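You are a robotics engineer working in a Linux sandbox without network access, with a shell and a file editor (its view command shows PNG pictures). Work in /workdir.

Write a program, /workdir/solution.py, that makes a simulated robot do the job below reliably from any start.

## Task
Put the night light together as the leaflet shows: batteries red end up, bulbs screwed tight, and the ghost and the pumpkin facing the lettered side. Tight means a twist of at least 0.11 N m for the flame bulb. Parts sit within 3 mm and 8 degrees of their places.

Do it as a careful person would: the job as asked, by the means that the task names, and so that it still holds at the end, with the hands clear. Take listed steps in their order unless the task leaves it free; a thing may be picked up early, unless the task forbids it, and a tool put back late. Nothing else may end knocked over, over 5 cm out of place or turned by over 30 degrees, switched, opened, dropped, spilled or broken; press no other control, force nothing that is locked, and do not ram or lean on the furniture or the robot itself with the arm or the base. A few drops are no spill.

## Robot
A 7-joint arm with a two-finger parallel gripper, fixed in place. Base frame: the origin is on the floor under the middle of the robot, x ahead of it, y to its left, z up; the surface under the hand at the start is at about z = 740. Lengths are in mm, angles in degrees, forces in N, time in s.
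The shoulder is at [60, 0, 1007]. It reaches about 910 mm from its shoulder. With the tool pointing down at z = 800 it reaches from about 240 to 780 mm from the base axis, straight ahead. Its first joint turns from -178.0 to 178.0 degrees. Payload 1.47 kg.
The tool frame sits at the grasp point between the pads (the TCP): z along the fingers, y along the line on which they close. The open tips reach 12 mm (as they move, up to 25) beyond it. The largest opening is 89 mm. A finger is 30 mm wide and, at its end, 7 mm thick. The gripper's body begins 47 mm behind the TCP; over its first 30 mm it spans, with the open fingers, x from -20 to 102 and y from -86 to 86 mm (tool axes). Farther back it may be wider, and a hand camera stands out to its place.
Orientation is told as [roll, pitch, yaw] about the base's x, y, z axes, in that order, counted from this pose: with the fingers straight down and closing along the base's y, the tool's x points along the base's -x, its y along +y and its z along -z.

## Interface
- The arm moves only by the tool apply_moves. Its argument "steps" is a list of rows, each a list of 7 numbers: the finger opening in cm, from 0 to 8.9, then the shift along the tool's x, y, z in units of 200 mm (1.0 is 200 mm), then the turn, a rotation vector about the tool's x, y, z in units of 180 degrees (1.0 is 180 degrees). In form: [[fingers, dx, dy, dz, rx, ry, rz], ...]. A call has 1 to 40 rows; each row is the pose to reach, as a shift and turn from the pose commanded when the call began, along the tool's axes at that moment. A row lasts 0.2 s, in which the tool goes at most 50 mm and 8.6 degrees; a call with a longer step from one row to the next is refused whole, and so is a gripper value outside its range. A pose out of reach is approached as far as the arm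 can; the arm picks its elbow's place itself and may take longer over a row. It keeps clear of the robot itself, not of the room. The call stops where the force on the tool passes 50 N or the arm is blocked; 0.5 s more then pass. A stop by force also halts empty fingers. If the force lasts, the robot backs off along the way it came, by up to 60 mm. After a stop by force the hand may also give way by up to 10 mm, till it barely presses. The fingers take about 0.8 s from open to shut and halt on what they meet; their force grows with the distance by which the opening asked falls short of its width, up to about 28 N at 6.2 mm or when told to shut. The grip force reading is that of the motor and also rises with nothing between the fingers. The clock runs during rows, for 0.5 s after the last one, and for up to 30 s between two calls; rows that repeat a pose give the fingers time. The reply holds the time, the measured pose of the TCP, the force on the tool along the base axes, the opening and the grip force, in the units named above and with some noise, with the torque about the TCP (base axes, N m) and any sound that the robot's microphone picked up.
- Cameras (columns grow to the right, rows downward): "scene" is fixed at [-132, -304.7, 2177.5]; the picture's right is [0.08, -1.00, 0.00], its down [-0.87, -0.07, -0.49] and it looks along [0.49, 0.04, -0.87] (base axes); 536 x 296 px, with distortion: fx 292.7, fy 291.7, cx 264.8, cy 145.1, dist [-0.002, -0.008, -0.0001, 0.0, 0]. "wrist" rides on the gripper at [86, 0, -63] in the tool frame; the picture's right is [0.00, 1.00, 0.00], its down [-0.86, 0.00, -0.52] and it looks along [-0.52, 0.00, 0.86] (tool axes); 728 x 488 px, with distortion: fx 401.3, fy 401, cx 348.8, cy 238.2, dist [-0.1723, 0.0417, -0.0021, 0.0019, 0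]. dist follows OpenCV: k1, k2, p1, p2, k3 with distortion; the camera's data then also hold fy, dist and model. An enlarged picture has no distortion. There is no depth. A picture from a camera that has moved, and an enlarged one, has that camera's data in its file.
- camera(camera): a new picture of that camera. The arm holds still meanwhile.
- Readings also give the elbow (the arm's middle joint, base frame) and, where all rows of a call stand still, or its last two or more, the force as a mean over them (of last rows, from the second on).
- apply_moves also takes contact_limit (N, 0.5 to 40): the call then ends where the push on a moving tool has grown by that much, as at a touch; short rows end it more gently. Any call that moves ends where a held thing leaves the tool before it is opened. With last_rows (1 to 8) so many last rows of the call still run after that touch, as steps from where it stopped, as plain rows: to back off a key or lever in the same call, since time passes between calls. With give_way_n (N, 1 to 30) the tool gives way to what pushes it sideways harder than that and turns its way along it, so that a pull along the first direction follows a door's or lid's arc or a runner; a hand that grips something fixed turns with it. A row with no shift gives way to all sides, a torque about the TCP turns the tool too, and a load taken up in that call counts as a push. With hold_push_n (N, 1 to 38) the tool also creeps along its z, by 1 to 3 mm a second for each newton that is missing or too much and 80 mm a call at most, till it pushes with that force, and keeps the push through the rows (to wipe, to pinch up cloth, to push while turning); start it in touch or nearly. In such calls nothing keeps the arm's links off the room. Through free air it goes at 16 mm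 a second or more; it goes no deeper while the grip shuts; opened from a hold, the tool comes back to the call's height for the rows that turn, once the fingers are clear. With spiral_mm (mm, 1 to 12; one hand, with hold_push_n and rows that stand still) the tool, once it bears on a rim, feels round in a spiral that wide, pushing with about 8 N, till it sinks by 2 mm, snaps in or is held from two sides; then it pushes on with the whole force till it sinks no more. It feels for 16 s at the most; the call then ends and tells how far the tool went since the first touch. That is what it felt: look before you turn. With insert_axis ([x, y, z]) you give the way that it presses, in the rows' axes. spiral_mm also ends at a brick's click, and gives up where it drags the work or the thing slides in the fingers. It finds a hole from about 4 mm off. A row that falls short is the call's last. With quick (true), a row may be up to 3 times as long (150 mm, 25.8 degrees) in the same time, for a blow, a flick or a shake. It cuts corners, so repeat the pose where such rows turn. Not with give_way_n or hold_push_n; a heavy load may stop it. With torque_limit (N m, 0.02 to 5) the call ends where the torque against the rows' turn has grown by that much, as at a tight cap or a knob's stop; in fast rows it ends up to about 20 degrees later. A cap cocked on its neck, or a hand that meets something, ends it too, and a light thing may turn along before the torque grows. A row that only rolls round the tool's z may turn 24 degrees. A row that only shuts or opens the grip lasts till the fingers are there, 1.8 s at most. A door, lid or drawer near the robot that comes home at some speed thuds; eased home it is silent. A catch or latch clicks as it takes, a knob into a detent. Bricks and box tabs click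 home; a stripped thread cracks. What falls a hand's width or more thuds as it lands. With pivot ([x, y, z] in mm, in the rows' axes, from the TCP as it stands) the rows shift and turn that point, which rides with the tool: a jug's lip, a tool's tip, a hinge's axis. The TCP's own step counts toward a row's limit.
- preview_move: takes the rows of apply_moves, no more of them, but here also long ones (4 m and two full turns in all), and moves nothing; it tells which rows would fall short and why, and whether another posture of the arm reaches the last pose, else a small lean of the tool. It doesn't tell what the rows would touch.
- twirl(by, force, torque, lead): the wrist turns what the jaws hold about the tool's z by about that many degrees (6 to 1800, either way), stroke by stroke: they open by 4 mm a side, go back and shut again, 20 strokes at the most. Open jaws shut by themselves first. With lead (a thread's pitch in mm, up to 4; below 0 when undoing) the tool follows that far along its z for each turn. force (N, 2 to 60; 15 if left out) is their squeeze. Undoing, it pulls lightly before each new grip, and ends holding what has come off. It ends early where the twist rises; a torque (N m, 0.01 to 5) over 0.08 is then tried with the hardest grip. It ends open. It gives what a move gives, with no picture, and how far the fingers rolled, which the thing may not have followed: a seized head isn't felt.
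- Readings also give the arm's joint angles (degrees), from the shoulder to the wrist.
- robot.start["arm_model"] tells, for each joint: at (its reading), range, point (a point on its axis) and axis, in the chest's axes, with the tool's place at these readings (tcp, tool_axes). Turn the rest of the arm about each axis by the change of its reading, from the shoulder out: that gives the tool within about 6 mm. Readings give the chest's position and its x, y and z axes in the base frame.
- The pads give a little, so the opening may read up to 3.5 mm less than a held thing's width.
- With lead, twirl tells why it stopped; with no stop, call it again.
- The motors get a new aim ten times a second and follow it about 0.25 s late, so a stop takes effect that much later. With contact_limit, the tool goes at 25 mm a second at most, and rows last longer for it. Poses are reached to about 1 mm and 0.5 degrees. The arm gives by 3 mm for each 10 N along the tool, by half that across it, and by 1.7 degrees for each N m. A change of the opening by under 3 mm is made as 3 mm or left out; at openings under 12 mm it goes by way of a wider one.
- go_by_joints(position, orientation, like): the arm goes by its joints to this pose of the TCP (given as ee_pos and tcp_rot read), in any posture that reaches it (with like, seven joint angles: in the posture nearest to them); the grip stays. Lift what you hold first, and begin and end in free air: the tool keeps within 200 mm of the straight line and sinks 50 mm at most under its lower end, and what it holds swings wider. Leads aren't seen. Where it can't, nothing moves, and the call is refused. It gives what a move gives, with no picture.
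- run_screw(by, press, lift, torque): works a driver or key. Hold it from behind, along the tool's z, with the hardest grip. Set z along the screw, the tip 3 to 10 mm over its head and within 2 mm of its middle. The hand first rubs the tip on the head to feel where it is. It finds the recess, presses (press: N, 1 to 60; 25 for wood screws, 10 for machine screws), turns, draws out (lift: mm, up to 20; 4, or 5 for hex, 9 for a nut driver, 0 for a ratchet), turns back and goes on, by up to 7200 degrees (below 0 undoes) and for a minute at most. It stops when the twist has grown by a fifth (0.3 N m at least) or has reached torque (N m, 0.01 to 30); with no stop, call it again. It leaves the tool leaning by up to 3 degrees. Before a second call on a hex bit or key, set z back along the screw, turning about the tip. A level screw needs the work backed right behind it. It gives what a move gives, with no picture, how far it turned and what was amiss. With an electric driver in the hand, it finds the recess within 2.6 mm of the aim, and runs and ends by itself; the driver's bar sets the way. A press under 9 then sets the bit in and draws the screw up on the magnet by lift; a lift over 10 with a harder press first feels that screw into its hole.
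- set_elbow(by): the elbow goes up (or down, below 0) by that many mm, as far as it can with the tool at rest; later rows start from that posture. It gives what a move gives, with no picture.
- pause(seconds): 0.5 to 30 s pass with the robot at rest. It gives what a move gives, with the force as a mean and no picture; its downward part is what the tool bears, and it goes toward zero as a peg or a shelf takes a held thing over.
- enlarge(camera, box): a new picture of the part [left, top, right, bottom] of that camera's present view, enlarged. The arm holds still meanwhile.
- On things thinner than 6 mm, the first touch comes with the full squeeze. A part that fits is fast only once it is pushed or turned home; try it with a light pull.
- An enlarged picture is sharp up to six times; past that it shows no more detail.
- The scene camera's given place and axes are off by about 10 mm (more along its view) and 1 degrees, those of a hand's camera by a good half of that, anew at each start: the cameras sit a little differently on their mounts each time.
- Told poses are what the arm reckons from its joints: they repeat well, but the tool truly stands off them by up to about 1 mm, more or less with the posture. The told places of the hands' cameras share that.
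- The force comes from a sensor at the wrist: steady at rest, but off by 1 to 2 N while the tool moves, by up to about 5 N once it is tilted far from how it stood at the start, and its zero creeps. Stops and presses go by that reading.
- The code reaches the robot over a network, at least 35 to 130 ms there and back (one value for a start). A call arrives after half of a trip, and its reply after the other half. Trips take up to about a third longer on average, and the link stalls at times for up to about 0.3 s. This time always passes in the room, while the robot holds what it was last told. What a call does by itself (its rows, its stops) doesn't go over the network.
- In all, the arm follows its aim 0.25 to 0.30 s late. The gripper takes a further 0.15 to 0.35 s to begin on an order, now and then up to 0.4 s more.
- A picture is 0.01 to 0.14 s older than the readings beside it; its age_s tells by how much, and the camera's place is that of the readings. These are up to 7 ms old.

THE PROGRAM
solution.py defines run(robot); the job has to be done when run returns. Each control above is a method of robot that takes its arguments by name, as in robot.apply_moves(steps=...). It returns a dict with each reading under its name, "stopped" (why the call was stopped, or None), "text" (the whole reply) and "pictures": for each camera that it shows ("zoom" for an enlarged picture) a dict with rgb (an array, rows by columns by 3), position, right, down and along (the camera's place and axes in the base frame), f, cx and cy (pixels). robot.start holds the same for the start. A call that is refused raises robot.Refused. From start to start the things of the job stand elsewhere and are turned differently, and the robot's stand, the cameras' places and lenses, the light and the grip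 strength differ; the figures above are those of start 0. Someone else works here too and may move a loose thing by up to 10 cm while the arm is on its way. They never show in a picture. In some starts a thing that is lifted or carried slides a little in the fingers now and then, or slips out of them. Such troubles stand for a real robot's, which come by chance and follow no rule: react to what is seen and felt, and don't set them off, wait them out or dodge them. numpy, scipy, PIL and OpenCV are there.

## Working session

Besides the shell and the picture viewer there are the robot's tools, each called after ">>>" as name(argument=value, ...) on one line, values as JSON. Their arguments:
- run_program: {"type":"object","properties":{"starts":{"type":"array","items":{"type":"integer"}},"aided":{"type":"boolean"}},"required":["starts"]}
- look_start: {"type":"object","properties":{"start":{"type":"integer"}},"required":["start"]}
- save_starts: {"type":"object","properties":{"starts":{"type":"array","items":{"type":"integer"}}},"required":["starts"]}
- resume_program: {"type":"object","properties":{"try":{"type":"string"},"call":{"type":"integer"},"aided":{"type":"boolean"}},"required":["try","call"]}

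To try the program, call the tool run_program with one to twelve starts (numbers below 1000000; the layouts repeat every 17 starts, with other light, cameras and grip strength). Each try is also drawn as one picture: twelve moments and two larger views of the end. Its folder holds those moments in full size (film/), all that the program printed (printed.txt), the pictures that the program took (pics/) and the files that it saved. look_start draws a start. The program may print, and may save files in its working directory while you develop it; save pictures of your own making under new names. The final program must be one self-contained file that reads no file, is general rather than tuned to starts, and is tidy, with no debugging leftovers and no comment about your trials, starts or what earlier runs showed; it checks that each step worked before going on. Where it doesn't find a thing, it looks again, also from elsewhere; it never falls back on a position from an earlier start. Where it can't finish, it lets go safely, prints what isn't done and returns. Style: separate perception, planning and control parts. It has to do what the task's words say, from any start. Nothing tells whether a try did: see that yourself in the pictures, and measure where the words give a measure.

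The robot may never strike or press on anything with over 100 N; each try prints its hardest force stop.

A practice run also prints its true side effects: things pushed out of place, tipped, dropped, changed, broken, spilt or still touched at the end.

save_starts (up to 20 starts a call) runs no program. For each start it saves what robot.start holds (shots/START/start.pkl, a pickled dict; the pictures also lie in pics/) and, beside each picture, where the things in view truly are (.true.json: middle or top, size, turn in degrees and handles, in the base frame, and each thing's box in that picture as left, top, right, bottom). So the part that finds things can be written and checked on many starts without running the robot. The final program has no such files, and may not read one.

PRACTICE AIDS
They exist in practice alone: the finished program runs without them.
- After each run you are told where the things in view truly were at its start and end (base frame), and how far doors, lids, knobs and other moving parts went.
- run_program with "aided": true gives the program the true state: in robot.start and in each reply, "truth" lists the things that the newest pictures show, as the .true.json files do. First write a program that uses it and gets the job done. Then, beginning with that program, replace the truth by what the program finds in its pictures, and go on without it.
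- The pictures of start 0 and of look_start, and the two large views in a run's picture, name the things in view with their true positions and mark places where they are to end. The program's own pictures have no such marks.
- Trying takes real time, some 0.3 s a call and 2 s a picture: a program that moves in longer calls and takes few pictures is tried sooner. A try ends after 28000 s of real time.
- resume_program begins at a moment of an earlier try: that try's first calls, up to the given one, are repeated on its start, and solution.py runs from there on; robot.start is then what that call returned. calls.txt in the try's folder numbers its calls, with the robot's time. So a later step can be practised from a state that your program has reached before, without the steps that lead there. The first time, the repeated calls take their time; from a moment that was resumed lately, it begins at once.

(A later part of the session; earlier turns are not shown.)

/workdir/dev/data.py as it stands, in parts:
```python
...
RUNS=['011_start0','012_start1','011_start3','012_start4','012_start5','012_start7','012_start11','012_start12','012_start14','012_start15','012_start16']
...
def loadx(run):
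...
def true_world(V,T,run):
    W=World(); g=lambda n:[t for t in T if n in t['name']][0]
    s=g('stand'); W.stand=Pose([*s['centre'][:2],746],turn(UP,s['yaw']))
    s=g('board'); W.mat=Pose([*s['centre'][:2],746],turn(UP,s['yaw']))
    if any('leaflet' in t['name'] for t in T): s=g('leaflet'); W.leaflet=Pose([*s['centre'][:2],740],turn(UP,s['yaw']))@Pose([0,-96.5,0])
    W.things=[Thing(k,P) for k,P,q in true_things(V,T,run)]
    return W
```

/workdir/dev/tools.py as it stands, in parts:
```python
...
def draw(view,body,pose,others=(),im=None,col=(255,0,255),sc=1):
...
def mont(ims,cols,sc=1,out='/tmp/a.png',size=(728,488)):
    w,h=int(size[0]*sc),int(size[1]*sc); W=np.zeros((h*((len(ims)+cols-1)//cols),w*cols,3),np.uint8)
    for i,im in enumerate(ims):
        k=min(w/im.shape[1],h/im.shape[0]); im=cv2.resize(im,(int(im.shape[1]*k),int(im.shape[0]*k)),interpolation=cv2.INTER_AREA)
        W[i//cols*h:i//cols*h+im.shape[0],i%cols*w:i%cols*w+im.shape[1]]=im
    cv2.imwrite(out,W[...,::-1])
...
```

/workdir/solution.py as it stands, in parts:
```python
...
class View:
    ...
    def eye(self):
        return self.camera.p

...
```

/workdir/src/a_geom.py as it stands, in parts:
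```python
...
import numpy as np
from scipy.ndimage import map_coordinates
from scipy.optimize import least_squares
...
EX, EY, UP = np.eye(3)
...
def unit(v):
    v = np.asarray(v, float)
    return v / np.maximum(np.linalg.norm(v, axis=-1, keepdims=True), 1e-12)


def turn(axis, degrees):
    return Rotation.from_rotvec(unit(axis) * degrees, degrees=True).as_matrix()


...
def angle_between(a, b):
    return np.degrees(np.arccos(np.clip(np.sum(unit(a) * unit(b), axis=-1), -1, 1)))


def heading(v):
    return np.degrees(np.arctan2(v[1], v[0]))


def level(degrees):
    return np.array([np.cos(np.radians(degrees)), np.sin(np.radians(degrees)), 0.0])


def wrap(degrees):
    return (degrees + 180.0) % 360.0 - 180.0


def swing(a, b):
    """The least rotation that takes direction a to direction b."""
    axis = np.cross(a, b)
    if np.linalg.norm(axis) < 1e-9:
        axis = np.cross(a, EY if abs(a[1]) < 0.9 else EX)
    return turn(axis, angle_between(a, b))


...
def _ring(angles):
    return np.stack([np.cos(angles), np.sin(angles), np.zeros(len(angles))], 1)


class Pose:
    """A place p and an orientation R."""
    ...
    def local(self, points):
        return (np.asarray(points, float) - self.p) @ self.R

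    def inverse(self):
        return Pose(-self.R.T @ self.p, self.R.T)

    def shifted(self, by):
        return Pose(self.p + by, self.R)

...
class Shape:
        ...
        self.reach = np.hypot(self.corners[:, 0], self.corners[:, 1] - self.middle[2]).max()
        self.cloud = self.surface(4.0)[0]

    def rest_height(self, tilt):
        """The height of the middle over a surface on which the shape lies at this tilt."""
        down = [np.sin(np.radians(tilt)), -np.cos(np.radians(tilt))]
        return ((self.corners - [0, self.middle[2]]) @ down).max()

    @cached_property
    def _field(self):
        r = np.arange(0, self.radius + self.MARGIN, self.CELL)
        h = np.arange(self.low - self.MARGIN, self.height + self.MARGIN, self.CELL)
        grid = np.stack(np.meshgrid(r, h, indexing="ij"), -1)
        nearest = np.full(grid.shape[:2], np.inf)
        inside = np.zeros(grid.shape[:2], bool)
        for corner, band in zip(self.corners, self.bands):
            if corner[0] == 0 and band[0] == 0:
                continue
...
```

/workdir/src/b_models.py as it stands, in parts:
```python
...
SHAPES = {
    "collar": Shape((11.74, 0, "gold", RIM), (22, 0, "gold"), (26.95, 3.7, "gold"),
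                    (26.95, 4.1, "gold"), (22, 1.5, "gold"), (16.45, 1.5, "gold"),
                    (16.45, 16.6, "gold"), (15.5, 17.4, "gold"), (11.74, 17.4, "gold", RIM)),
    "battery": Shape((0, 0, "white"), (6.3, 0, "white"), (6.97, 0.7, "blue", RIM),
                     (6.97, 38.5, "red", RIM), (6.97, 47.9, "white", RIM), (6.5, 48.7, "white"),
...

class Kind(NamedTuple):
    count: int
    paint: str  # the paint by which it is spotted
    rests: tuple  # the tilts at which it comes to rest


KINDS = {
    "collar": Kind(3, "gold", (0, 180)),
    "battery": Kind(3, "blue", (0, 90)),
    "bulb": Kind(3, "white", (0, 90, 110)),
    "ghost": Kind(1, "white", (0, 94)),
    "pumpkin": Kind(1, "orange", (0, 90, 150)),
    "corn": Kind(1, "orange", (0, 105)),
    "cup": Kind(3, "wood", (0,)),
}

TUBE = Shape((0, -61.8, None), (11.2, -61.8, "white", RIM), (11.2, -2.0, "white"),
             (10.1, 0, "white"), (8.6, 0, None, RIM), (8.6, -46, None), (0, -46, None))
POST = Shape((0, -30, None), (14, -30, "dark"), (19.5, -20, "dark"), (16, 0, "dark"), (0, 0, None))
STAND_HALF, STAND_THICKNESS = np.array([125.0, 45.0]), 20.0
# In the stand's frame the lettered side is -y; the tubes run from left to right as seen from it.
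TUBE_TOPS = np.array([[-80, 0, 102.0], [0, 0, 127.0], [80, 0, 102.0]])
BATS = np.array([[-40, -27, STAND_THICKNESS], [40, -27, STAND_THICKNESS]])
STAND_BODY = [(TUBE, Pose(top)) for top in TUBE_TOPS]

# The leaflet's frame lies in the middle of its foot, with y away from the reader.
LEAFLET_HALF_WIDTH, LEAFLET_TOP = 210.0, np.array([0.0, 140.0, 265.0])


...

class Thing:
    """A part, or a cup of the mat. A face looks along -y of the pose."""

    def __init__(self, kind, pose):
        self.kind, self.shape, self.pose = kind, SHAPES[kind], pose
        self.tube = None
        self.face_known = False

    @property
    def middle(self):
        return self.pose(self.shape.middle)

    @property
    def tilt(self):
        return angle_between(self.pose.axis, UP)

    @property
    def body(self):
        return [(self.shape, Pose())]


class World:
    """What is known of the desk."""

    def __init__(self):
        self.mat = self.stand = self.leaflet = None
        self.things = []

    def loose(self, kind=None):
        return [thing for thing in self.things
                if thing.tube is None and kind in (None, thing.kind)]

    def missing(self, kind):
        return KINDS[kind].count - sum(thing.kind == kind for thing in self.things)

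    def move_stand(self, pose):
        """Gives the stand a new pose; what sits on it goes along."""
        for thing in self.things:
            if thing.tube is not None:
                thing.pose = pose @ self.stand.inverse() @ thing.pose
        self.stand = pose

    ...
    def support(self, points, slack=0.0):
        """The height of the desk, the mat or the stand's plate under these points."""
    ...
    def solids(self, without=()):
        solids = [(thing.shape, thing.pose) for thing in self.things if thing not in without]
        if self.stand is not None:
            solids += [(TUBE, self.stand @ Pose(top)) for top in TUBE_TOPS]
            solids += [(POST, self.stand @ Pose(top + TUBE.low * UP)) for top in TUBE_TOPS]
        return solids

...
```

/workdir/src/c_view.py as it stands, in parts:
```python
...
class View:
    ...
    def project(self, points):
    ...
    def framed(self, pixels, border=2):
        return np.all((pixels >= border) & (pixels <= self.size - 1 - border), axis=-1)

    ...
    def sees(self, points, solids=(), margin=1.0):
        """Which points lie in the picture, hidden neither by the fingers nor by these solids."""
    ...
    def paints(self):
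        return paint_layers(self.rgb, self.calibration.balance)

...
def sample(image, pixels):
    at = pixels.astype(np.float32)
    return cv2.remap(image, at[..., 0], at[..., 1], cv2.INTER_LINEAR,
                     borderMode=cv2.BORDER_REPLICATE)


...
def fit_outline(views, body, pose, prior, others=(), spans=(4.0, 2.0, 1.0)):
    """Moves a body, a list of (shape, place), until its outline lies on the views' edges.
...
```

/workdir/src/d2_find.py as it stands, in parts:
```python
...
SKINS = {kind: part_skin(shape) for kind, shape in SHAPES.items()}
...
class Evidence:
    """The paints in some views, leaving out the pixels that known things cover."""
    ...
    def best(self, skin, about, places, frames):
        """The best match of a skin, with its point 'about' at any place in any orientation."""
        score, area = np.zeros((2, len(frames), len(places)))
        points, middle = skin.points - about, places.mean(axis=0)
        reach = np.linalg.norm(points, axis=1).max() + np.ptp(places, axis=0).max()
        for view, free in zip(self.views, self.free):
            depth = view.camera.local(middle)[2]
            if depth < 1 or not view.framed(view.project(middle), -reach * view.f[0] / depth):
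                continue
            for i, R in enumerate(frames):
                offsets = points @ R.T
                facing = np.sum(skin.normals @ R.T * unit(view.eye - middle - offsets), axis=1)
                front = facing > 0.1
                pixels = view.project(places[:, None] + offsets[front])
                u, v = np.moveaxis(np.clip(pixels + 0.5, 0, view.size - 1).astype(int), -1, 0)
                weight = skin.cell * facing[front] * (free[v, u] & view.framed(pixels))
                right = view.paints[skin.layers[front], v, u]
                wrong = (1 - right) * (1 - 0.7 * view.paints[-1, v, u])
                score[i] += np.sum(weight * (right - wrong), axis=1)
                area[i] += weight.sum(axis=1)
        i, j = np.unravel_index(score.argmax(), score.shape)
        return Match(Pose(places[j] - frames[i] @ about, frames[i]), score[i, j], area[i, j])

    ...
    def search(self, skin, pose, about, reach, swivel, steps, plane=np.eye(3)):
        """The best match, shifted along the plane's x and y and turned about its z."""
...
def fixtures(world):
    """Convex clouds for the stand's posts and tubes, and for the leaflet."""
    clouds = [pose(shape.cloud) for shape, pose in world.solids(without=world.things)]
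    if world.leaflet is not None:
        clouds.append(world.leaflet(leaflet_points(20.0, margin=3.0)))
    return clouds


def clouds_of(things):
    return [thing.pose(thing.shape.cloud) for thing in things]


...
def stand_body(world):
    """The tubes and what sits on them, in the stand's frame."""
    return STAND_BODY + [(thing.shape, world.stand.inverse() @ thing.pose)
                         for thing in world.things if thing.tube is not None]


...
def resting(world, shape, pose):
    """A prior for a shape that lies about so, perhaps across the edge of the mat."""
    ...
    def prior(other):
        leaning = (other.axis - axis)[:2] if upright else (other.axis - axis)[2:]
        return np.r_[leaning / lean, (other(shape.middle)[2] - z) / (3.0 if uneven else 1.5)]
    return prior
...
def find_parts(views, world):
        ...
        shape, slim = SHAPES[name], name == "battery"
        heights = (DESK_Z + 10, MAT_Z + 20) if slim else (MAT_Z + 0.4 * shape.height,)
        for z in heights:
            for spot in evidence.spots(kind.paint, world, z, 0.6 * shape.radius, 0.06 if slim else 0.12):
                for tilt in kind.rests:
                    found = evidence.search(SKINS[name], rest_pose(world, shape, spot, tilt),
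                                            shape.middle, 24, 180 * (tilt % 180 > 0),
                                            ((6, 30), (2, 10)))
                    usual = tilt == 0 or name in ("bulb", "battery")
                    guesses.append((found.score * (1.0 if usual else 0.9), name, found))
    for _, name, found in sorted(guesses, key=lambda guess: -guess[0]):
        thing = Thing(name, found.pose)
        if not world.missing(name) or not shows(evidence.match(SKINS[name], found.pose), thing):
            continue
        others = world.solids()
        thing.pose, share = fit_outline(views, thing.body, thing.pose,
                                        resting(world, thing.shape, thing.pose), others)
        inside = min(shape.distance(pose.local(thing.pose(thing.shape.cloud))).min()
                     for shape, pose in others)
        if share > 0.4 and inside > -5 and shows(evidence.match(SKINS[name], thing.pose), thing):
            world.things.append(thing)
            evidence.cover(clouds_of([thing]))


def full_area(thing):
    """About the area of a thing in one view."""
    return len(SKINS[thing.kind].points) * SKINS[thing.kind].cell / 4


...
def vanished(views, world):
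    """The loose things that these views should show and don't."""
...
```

View /tmp/a.png

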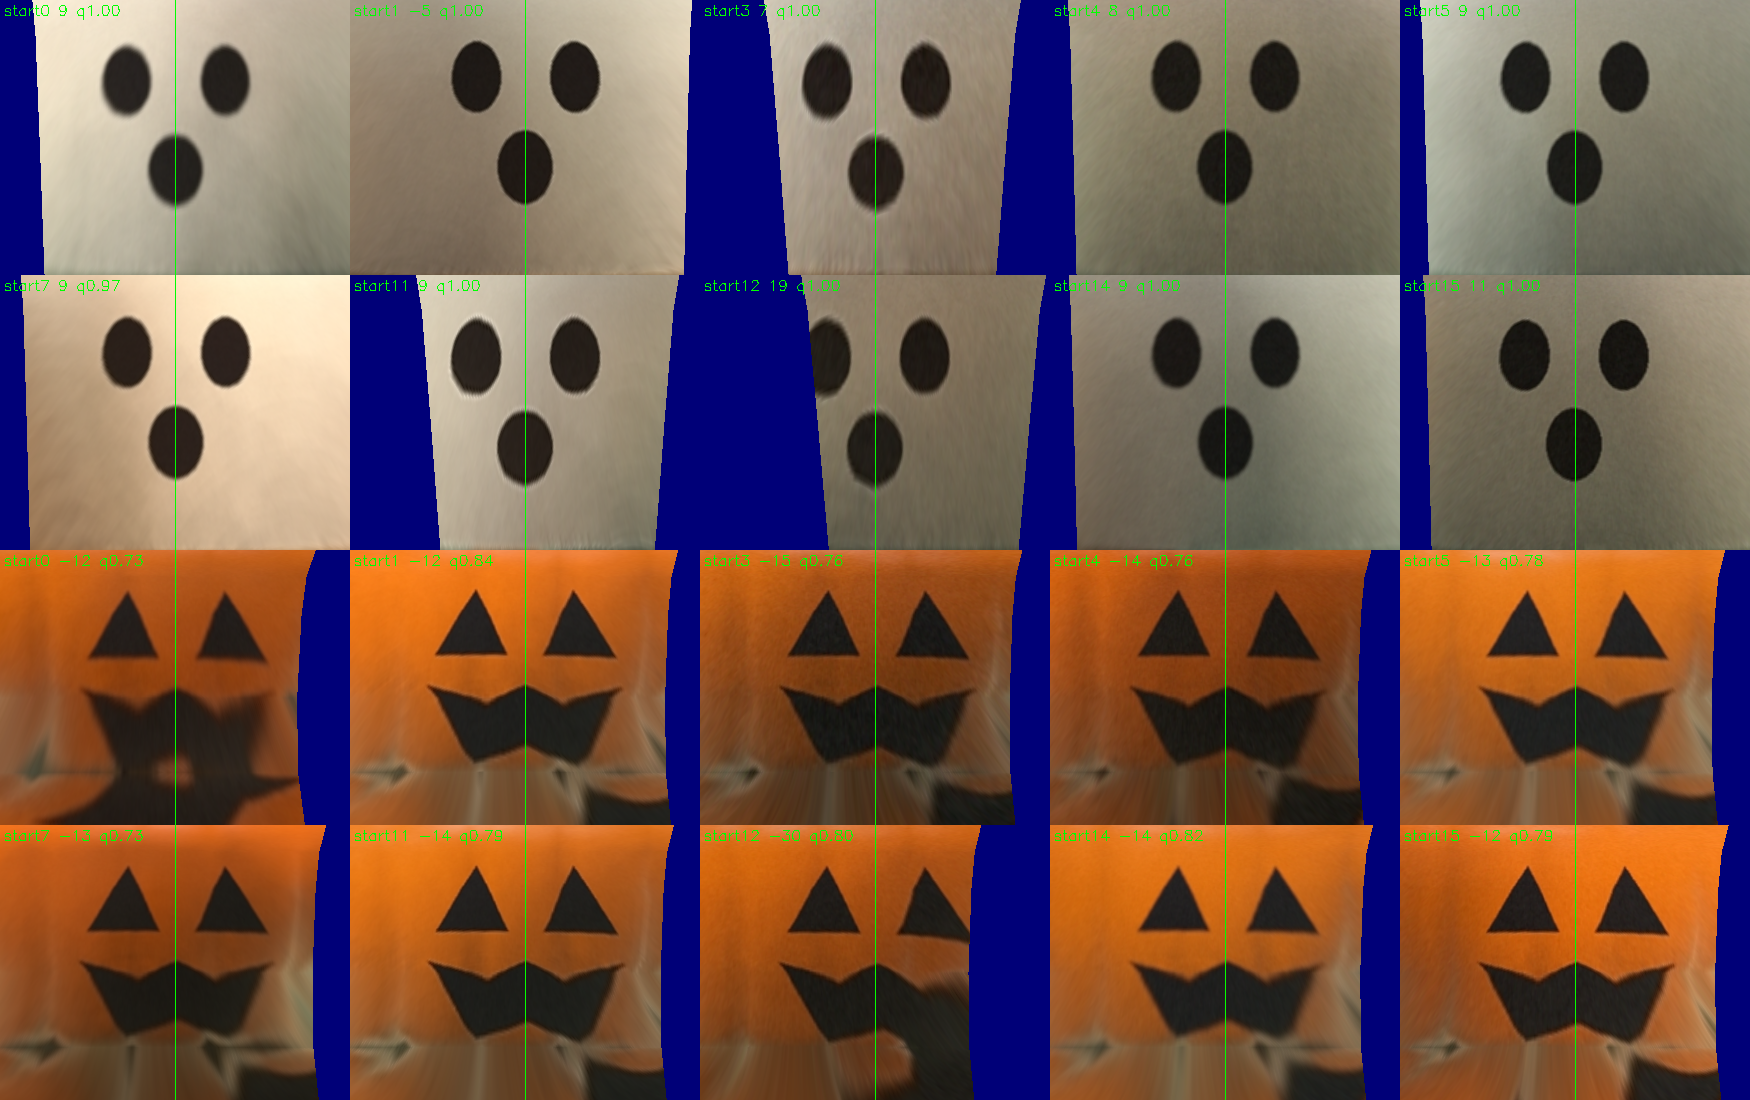

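```bash
cd /workdir; python3 - <<'EOF'
s=open('src/b_models.py').read()
a=s.index('class Kind('); b=s.index('TUBE = Shape')
s=s[:a]+'''class Kind(NamedTuple):
    count: int
    paint: str  # the paint by which it is spotted
    rests: tuple  # the tilts at which it comes to rest
    width: float = 0.0  # between the pads
    band: tuple = ()  # lowest, best and highest height at which the pads hold it
    heights: tuple = ()  # of its foot over the tube's top: entering, engaged, let go, seated


KINDS = {
    "collar": Kind(3, "gold", (0, 180), 33, (3, 12, 17), (0, -20, -61.8, -61.8)),
    "battery": Kind(3, "blue", (0, 90, 180), 14, (2, 42, 48), (0, -18, -44, -44)),
    "bulb": Kind(3, "white", (0, 90, 110), 31, (2, 13, 21), (6, -3.5, -6, -12)),
    "ghost": Kind(1, "white", (0, 94), 46, (10, 19, 28), (48, 18.5, 11.8, 11.8)),
    "pumpkin": Kind(1, "orange", (0, 90, 150), 53, (12, 19, 27), (48, 18.5, 11.8, 11.8)),
    "corn": Kind(1, "orange", (0, 105), 48, (4, 11, 18), (48, 18.5, 11.8, 11.8)),
    "cup": Kind(3, "wood", (0,)),
}

# The dark marks on one half of each face, as polygons of (degrees from the middle, height).
_OVAL = _ring(np.radians(np.arange(0, 360, 20)))[:, :2]
FACES = {
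    "ghost": [(19.7, 31.7) + _OVAL * (9.8, 5.7), (0, 17.3) + _OVAL * (11, 5.9)],
    "pumpkin": [np.array([(8, 27), (36, 27), (19.5, 37.6)]),
                np.array([(0, 22.3), (15.5, 18.9), (38.5, 22.2), (19, 9.8), (0, 12.4)])],
}

'''+s[b:]
a=s.index('class Thing:'); b=s.index('    def missing(')
s=s[:a]+'''class Thing:
    """A part, or a cup of the mat. A face looks along -y of the pose."""

    def __init__(self, kind, pose):
        self.kind, self.shape, self.pose = kind, SHAPES[kind], pose
        self.tube = None  # the tube that it was put on
        self.held = None  # its pose in the tool's frame, while the hand holds it
        self.face_known = kind not in FACES
        self.tight = kind != "bulb"
        self.checked = False

    @property
    def middle(self):
        return self.pose(self.shape.middle)

    @property
    def tilt(self):
        return angle_between(self.pose.axis, UP)

    @property
    def body(self):
        return [(self.shape, Pose())]

    @property
    def cloud(self):
        return self.pose(self.shape.cloud)


class World:
    """What is known of the desk."""

    def __init__(self):
        self.mat = self.stand = self.leaflet = None
        self.things = []

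    @property
    def load(self):
        return next((thing for thing in self.things if thing.held is not None), None)

    def loose(self, kind=None):
        return [thing for thing in self.things
                if thing.tube is None and thing.held is None and kind in (None, thing.kind)]

    def on_tube(self, tube, kind=None):
        return [thing for thing in self.things if thing.tube == tube and kind in (None, thing.kind)]

    def perched(self, thing):
        """Whether a thing sits well above the desk, as on a tube."""
        return (thing.cloud[:, 2] - self.support(thing.cloud)).min() > 12

    def tube_top(self, tube):
        return self.stand @ Pose(TUBE_TOPS[tube])

'''+s[b:]
s=s.replace('''for thing in self.things if thing not in without]''','''for thing in self.things
                  if thing not in without and thing.held is None]''')
open('src/b_models.py','w').write(s)

s=open('src/a_geom.py').read()
s=s.replace('''    @cached_property
    def _field(self):''','''    def side_radius(self, heights):
        rising = [i for i, band in enumerate(self.bands) if band[1] > 0 and self.paints[i]]
        side = self.corners[rising[0]:rising[-1] + 2]
        return np.interp(heights, side[:, 1], side[:, 0])

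    @cached_property
    def _field(self):''')
open('src/a_geom.py','w').write(s)

s=open('src/d2_find.py').read()
s=s.replace('''                weight = skin.cell * facing[front] * (free[v, u] & view.framed(pixels))''','''                weight = cell[:, None] * facing[front] * (free[v, u] & view.framed(pixels))''')
s=s.replace('''                continue
            for i, R in enumerate(frames):''','''                continue
            cell = skin.cell * np.sum((view.eye - middle) ** 2) / np.sum((view.eye - places) ** 2, 1)
            for i, R in enumerate(frames):''')
s=s.replace('''    return [thing.pose(thing.shape.cloud) for thing in things]''','''    return [thing.cloud for thing in things if thing.held is None]''')
s=s.replace('pose.local(thing.pose(thing.shape.cloud))','pose.local(thing.cloud)')
s=s.replace('(3.0 if uneven else 1.5)','(3.0 if uneven else 0.7 if upright else 1.2)')
s=s.replace('usual = tilt == 0 or name in ("bulb", "battery")','usual = tilt == 0 or (name in ("bulb", "battery") and tilt < 180)')
s+='''def near(pose, spread, lean, frame=np.eye(3)):
    """A prior for a pose close to this one, with spreads along the axes of a frame."""
    return lambda other: np.r_[(other.p - pose.p) @ frame / spread,
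                               (other.axis - pose.axis) @ frame / lean]


def relocate(view, world, thing):
    """Updates the pose of a loose thing from a near view. Returns whether it is there."""
    others = [other for other in world.things if other is not thing]
    evidence, skin = Evidence([view], fixtures(world) + clouds_of(others)), SKINS[thing.kind]
    perched = world.perched(thing)

    def fitted(start):
        prior = near(start, 2.0, 0.1) if perched else resting(world, thing.shape, start)
        return fit_outline([view], thing.body, start, prior, world.solids(without=[thing]))

    pose, share = fitted(thing.pose)
    if share < 0.75 and not perched:
        found = evidence.search(skin, thing.pose, thing.shape.middle, 20, 60 * (25 < thing.tilt < 165),
                                ((4, 15), (1.5, 5)))
        pose, share = max((pose, share), fitted(found.pose), key=lambda fit: fit[1])
    match = evidence.match(skin, pose)
    if share < 0.5 or (match.area > 0.2 * full_area(thing) and match.share < 0.25):
        return False
    if np.linalg.norm(pose.p - thing.pose.p) > 5:
        thing.face_known = thing.kind not in FACES
    thing.pose = pose
    return True


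def find_in_hand(view, world, thing):
    """Updates how a thing sits between the fingers. Returns whether it is there."""
    tool, others = view.tool, world.solids()
    evidence, skin = Evidence([view]), SKINS[thing.kind]

    def fitted(start):
        return fit_outline([view], thing.body, start, near(start, (3, 1, 3), (0.1, 0.03, 0.1), tool.R),
                           others, spans=(3.0, 1.5, 0.8))

    pose, share = fitted(tool @ thing.held)
    if share < 0.8:
        found = evidence.search(skin, tool @ thing.held, thing.shape.middle, 15, 32,
                                ((3, 8), (1, 3)), tool.R[:, [2, 0, 1]])
        pose, share = max((pose, share), fitted(found.pose), key=lambda fit: fit[1])
    if share < 0.45 or evidence.match(skin, pose).share < 0.2:
        return False
    thing.pose, thing.held = pose, tool.inverse() @ pose
    return True


def follow_stand(view, world):
    """Updates the pose of the stand from a near view. Returns whether it is there."""
    load = [(world.load.shape, world.load.pose)] if world.load else []
    loose = [(thing.shape, thing.pose) for thing in world.loose()]
    pose, share = fit_outline([view], stand_body(world), world.stand,
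                              near(world.stand, (3, 3, 0.3), 0.001), load + loose)
    if share > 0.55:
        world.move_stand(pose)
    return share > 0.55


def find_candle(views, world, tube):
    """The top of this tube, fitted together with what sits on it."""
    top, parts = world.tube_top(tube), world.on_tube(tube)
    body = [(TUBE, Pose())] + [(thing.shape, top.inverse() @ thing.pose) for thing in parts
                               if thing.checked]
    others = [(shape, pose) for shape, pose in world.solids(without=parts)
              if np.linalg.norm(pose.p - top.p) > 1]
    others += [(thing.shape, thing.pose) for thing in world.things
               if thing.held is not None or (thing in parts and not thing.checked)]
    return fit_outline(views, body, top, near(top, (1.5, 1.5, 1.0), 0.001), others, (2.0, 1.5, 0.8))


def find_on_tube(view, world, thing, top):
    """Updates the pose of a thing that was put on this tube's top. Returns whether it is there."""
    entering, _, let_go, seated = KINDS[thing.kind].heights
    expected, others = seated if thing.tight else let_go, world.solids(without=[thing])
    upright = swing(thing.pose.axis, UP) @ thing.pose.R
    best, best_share = None, 0.5
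    for height in np.r_[expected, np.arange(seated + 3, entering + 6, 5)]:
        start = Pose(top.p + height * UP, upright)
        pose, share = fit_outline([view], thing.body, start, near(start, (0.8, 0.8, 4), 0.05),
                                  others, spans=(3.0, 1.5, 0.8))
        if share > best_share:
            best, best_share = pose, share + 0.1 * (height == expected)
        if best_share > 0.85:
            break
    if best is not None:
        thing.pose = best
    return best is not None


FACE_ANGLES, FACE_HEIGHTS = np.arange(360.0), np.arange(13.0, 38.0)


def face_marks(kind):
    """Where the face is dark, by height and by angle from its middle."""
    return np.array([[any(cv2.pointPolygonTest(np.float32(mark), (abs(wrap(angle)), height), False)
                          >= 0 for mark in FACES[kind]) for angle in FACE_ANGLES]
                     for height in FACE_HEIGHTS], float)


FACE_MARKS = {kind: face_marks(kind) for kind in FACES}


def read_face(views, thing, others):
    """Turns a shade's pose to where its face fits these views best, or is least ruled out.

    Returns whether the face was seen well.
    """
    out = np.array([level(angle - 90) for angle in FACE_ANGLES])
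    radii = thing.shape.side_radius(FACE_HEIGHTS)
    points = thing.pose(radii[:, None, None] * out + FACE_HEIGHTS[:, None, None] * UP)
    normals = unit(out - np.gradient(radii)[:, None, None] * UP) @ thing.pose.R.T
    seen, dark = np.zeros((2,) + points.shape[:2])
    for view in views:
        weight = np.clip(np.sum(normals * unit(view.eye - points), axis=2) * 5 - 1, 0, 1)
        weight[weight > 0] *= view.sees(points[weight > 0], others, margin=2.0)
        if weight.sum() > 50:
            red = sample(view.rgb[..., 0], view.project(points))
            seen += weight
            dark += weight * np.clip(3 - 5 * red / np.percentile(red[weight > 0], 65), 0, 1)
    dark, seen = dark / np.maximum(seen, 1), np.minimum(seen, 1)
    marks = FACE_MARKS[thing.kind]
    hits, shown = (np.array([np.sum(np.roll(marks, k, axis=1) * image) for k in range(360)])
                   / marks.sum() for image in (dark, seen))
    score = 2 * hits - shown
    spin = int(score.argmax())
    well_seen = hits[spin] > 0.4 and score[spin] > 0.25
    if score[spin] < 0.05:
        spin = int(gaussian_filter1d(score, 25, mode="wrap").argmax())
    thing.pose = thing.pose @ Pose(R=turn(UP, spin))
    return bool(well_seen)


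'''
open('src/d2_find.py','w').write(s)
s=open('src/a_geom.py').read()
s=s.replace('import map_coordinates','import gaussian_filter1d, map_coordinates')
open('src/a_geom.py','w').write(s)
EOF
cat > /tmp/u.py <<'EOF'
exec(open('/workdir/dev/data.py').read())
rng=np.random.default_rng(1)
for r in RUNS:
    V,T,E=loadx(r); W=true_world(V,T,r); o=[]
    for kind in FACES:
        t=W.loose(kind)[0]; P0=t.pose
        for tags in (('find','survey','cal'),('close',)):
            vs=[v for tag,v,k in V if tag in tags and (tag!='close' or kind in k['t']['name'])]
            t.pose=P0@Pose(R=turn(UP,rng.uniform(0,360)))
            ok=relocate(vs[0],W,t) if tags==('close',) else 1
            s=read_face(vs,t,W.solids([t])); o.append('%s %s%s %5.1f'%(kind[0],int(ok),'*' if s else ' ',wrap(heading(t.pose.R[:,0])-heading(P0.R[:,0]))))
    q=[]
    for tag,v,k in V:
        if tag=='close':
            t=min(W.things,key=lambda t:np.linalg.norm(t.middle-k['t']['centre'])); P0=t.pose; t.pose=P0.shifted([*rng.uniform(-12,12,2),0]); ok=relocate(v,W,t)
            q.append('%s%s %.1f/%.0f'%(t.kind[:3],'' if ok else ' NO',np.linalg.norm(t.pose.p-P0.p),angle_between(t.pose.axis,P0.axis))); t.pose=P0
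    print(r[4:],o,q,[t.kind for tag,v,k in V for t in vanished([v],W)])
EOF
time python3 /tmp/u.py
```

```text
start0 ['g 1* -175.7', 'g 1*  -3.8', 'p 1* -137.1', 'p 1* -11.5'] ['col 0.1/0', 'bat 0.5/1', 'gho 0.0/0', 'pum 0.1/0', 'cor 0.2/0', 'bul 1.9/1'] []
start1 ['g 1* -52.7', 'g 1* -28.9', 'p 1* 105.2', 'p 1* -11.6'] ['col 1.2/0', 'bat 0.2/0', 'gho 0.0/0', 'pum 0.0/0', 'cor 1.0/0', 'bul 0.4/0'] []
start3 ['g 1*  93.5', 'g 1*   6.6', 'p 1*  61.7', 'p 1* -14.8'] ['col 1.2/0', 'bat 0.5/1', 'gho 0.0/0', 'pum 0.1/0', 'cor 0.9/0', 'bul 1.6/1'] []
start4 ['g 1*  53.3', 'g 1* -15.9', 'p 1*  61.0', 'p 1* -14.6'] ['col 1.1/0', 'bat NO 12.5/0', 'gho 0.0/0', 'pum 1.0/0', 'cor 1.3/0', 'bul 1.3/0'] []
start5 ['g 1*  62.8', 'g 1* -14.5', 'p 1* -176.5', 'p 1* -12.8'] ['col 1.2/0', 'bat 0.4/0', 'gho 0.0/0', 'pum 0.1/0', 'cor 1.1/0', 'bul 0.8/0'] []
start7 ['g 1* -122.3', 'g 1* -12.6', 'p 1*   1.7', 'p 1* -12.8'] ['col 1.7/1', 'bat 0.5/0', 'gho 0.0/0', 'pum 0.0/0', 'cor 1.5/0', 'bul 0.2/0'] []
start11 ['g 1* 159.1', 'g 1*   8.9', 'p 1* 137.0', 'p 1* -13.9'] ['col 1.8/0', 'bat 1.2/1', 'gho 0.0/0', 'pum 0.0/0', 'cor 1.0/0', 'bul 0.4/0'] []
start12 ['g 1*  92.8', 'g 1*  19.7', 'p 1*  70.2', 'p 1* -30.7'] ['col 0.9/0', 'bat 0.8/0', 'gho 0.0/0', 'cor 1.3/0', 'bul 1.7/0', 'pum 0.1/0'] []
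start14 ['g 1* -27.8', 'g 1* -13.9', 'p 1* 112.7', 'p 1* -14.4'] ['col 0.6/0', 'bat 0.2/0', 'gho 0.0/0', 'pum 0.0/0', 'cor 1.3/0', 'bul 0.7/0'] []
start15 ['g 1* -17.8', 'g 1* -12.4', 'p 1* -174.8', 'p 1* -11.2'] ['col 1.2/0', 'bat 1.0/0', 'gho 0.1/0', 'pum 0.0/0', 'bul 0.2/0', 'cor 1.4/0'] []
start16 ['g 1* 140.4', 'g 1*  -9.1', 'p 1*  58.1', 'p 1*   1.7'] ['col 0.4/0', 'bat 1.8/0', 'gho 0.0/0', 'pum 0.0/0', 'cor 0.8/0', 'bul 1.4/0'] []
real	0m36.608s
user	0m34.203s
sys	0m1.637s
```

```bash
cd /workdir; sed -i 's/red = sample(view.rgb\[..., 0\], view.project(points))/red = sample(np.float32(view.rgb[..., 0]), view.project(points))/' src/d2_find.py; sed -i "s/print(r\[4:\],o,q,/print(r[4:],o,[x for x in q if 'NO' in x],/" /tmp/u.py; python3 /tmp/u.py; cat > /tmp/v.py <<'EOF'
exec(open('/workdir/dev/data.py').read())
r='012_start4'; V,T,E=loadx(r); W=true_world(V,T,r); ims=[]
for tag,v,k in V:
    if tag=='close' and k['t']['name'] in('battery','drip collar','candy corn shade'):
        t=min(W.things,key=lambda t:np.linalg.norm(t.middle-k['t']['centre'])); print(relocate(v,W,t),W.mat.local(t.middle)); ims.append(draw(v,t.body,t.pose))
mont(ims,3,.8)
EOF
python3 /tmp/v.py
```

```text
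start0 ['g 1  -49.7', 'g 1*   0.2', 'p 1    9.9', 'p 1*   0.5'] [] []
start1 ['g 1*  -0.7', 'g 1*   0.1', 'p 1*   0.2', 'p 1*  -0.6'] [] []
start3 ['g 1  -50.5', 'g 1*   0.6', 'p 1  -18.3', 'p 1*   1.2'] [] []
start4 ['g 1*  -2.7', 'g 1*   0.1', 'p 1*  -0.0', 'p 1*   0.4'] ['bat NO 12.5/0'] []
start5 ['g 1  -127.2', 'g 1*  -0.5', 'p 1   -3.5', 'p 1*   0.2'] [] []
start7 ['g 1   90.7', 'g 1*   0.4', 'p 1    0.7', 'p 1*   1.2'] [] []
start11 ['g 1   20.1', 'g 1*  -0.1', 'p 1    2.0', 'p 1*   0.1'] [] []
start12 ['g 1  -35.2', 'g 1   -0.3', 'p 1  -100.8', 'p 1*   0.3'] [] []
start14 ['g 1    0.2', 'g 1*   0.1', 'p 1  -57.3', 'p 1*   0.6'] [] []
start15 ['g 1*  -1.8', 'g 1*  -0.4', 'p 1  -10.8', 'p 1*  -0.2'] [] []
start16 ['g 1   17.4', 'g 1*  -0.1', 'p 1  -29.9', 'p 1*  -0.3'] [] []
True [-36.13 -72.02  10.48]
False [-190.64  174.94   20.24]
True [274.97 145.9   35.56]
```

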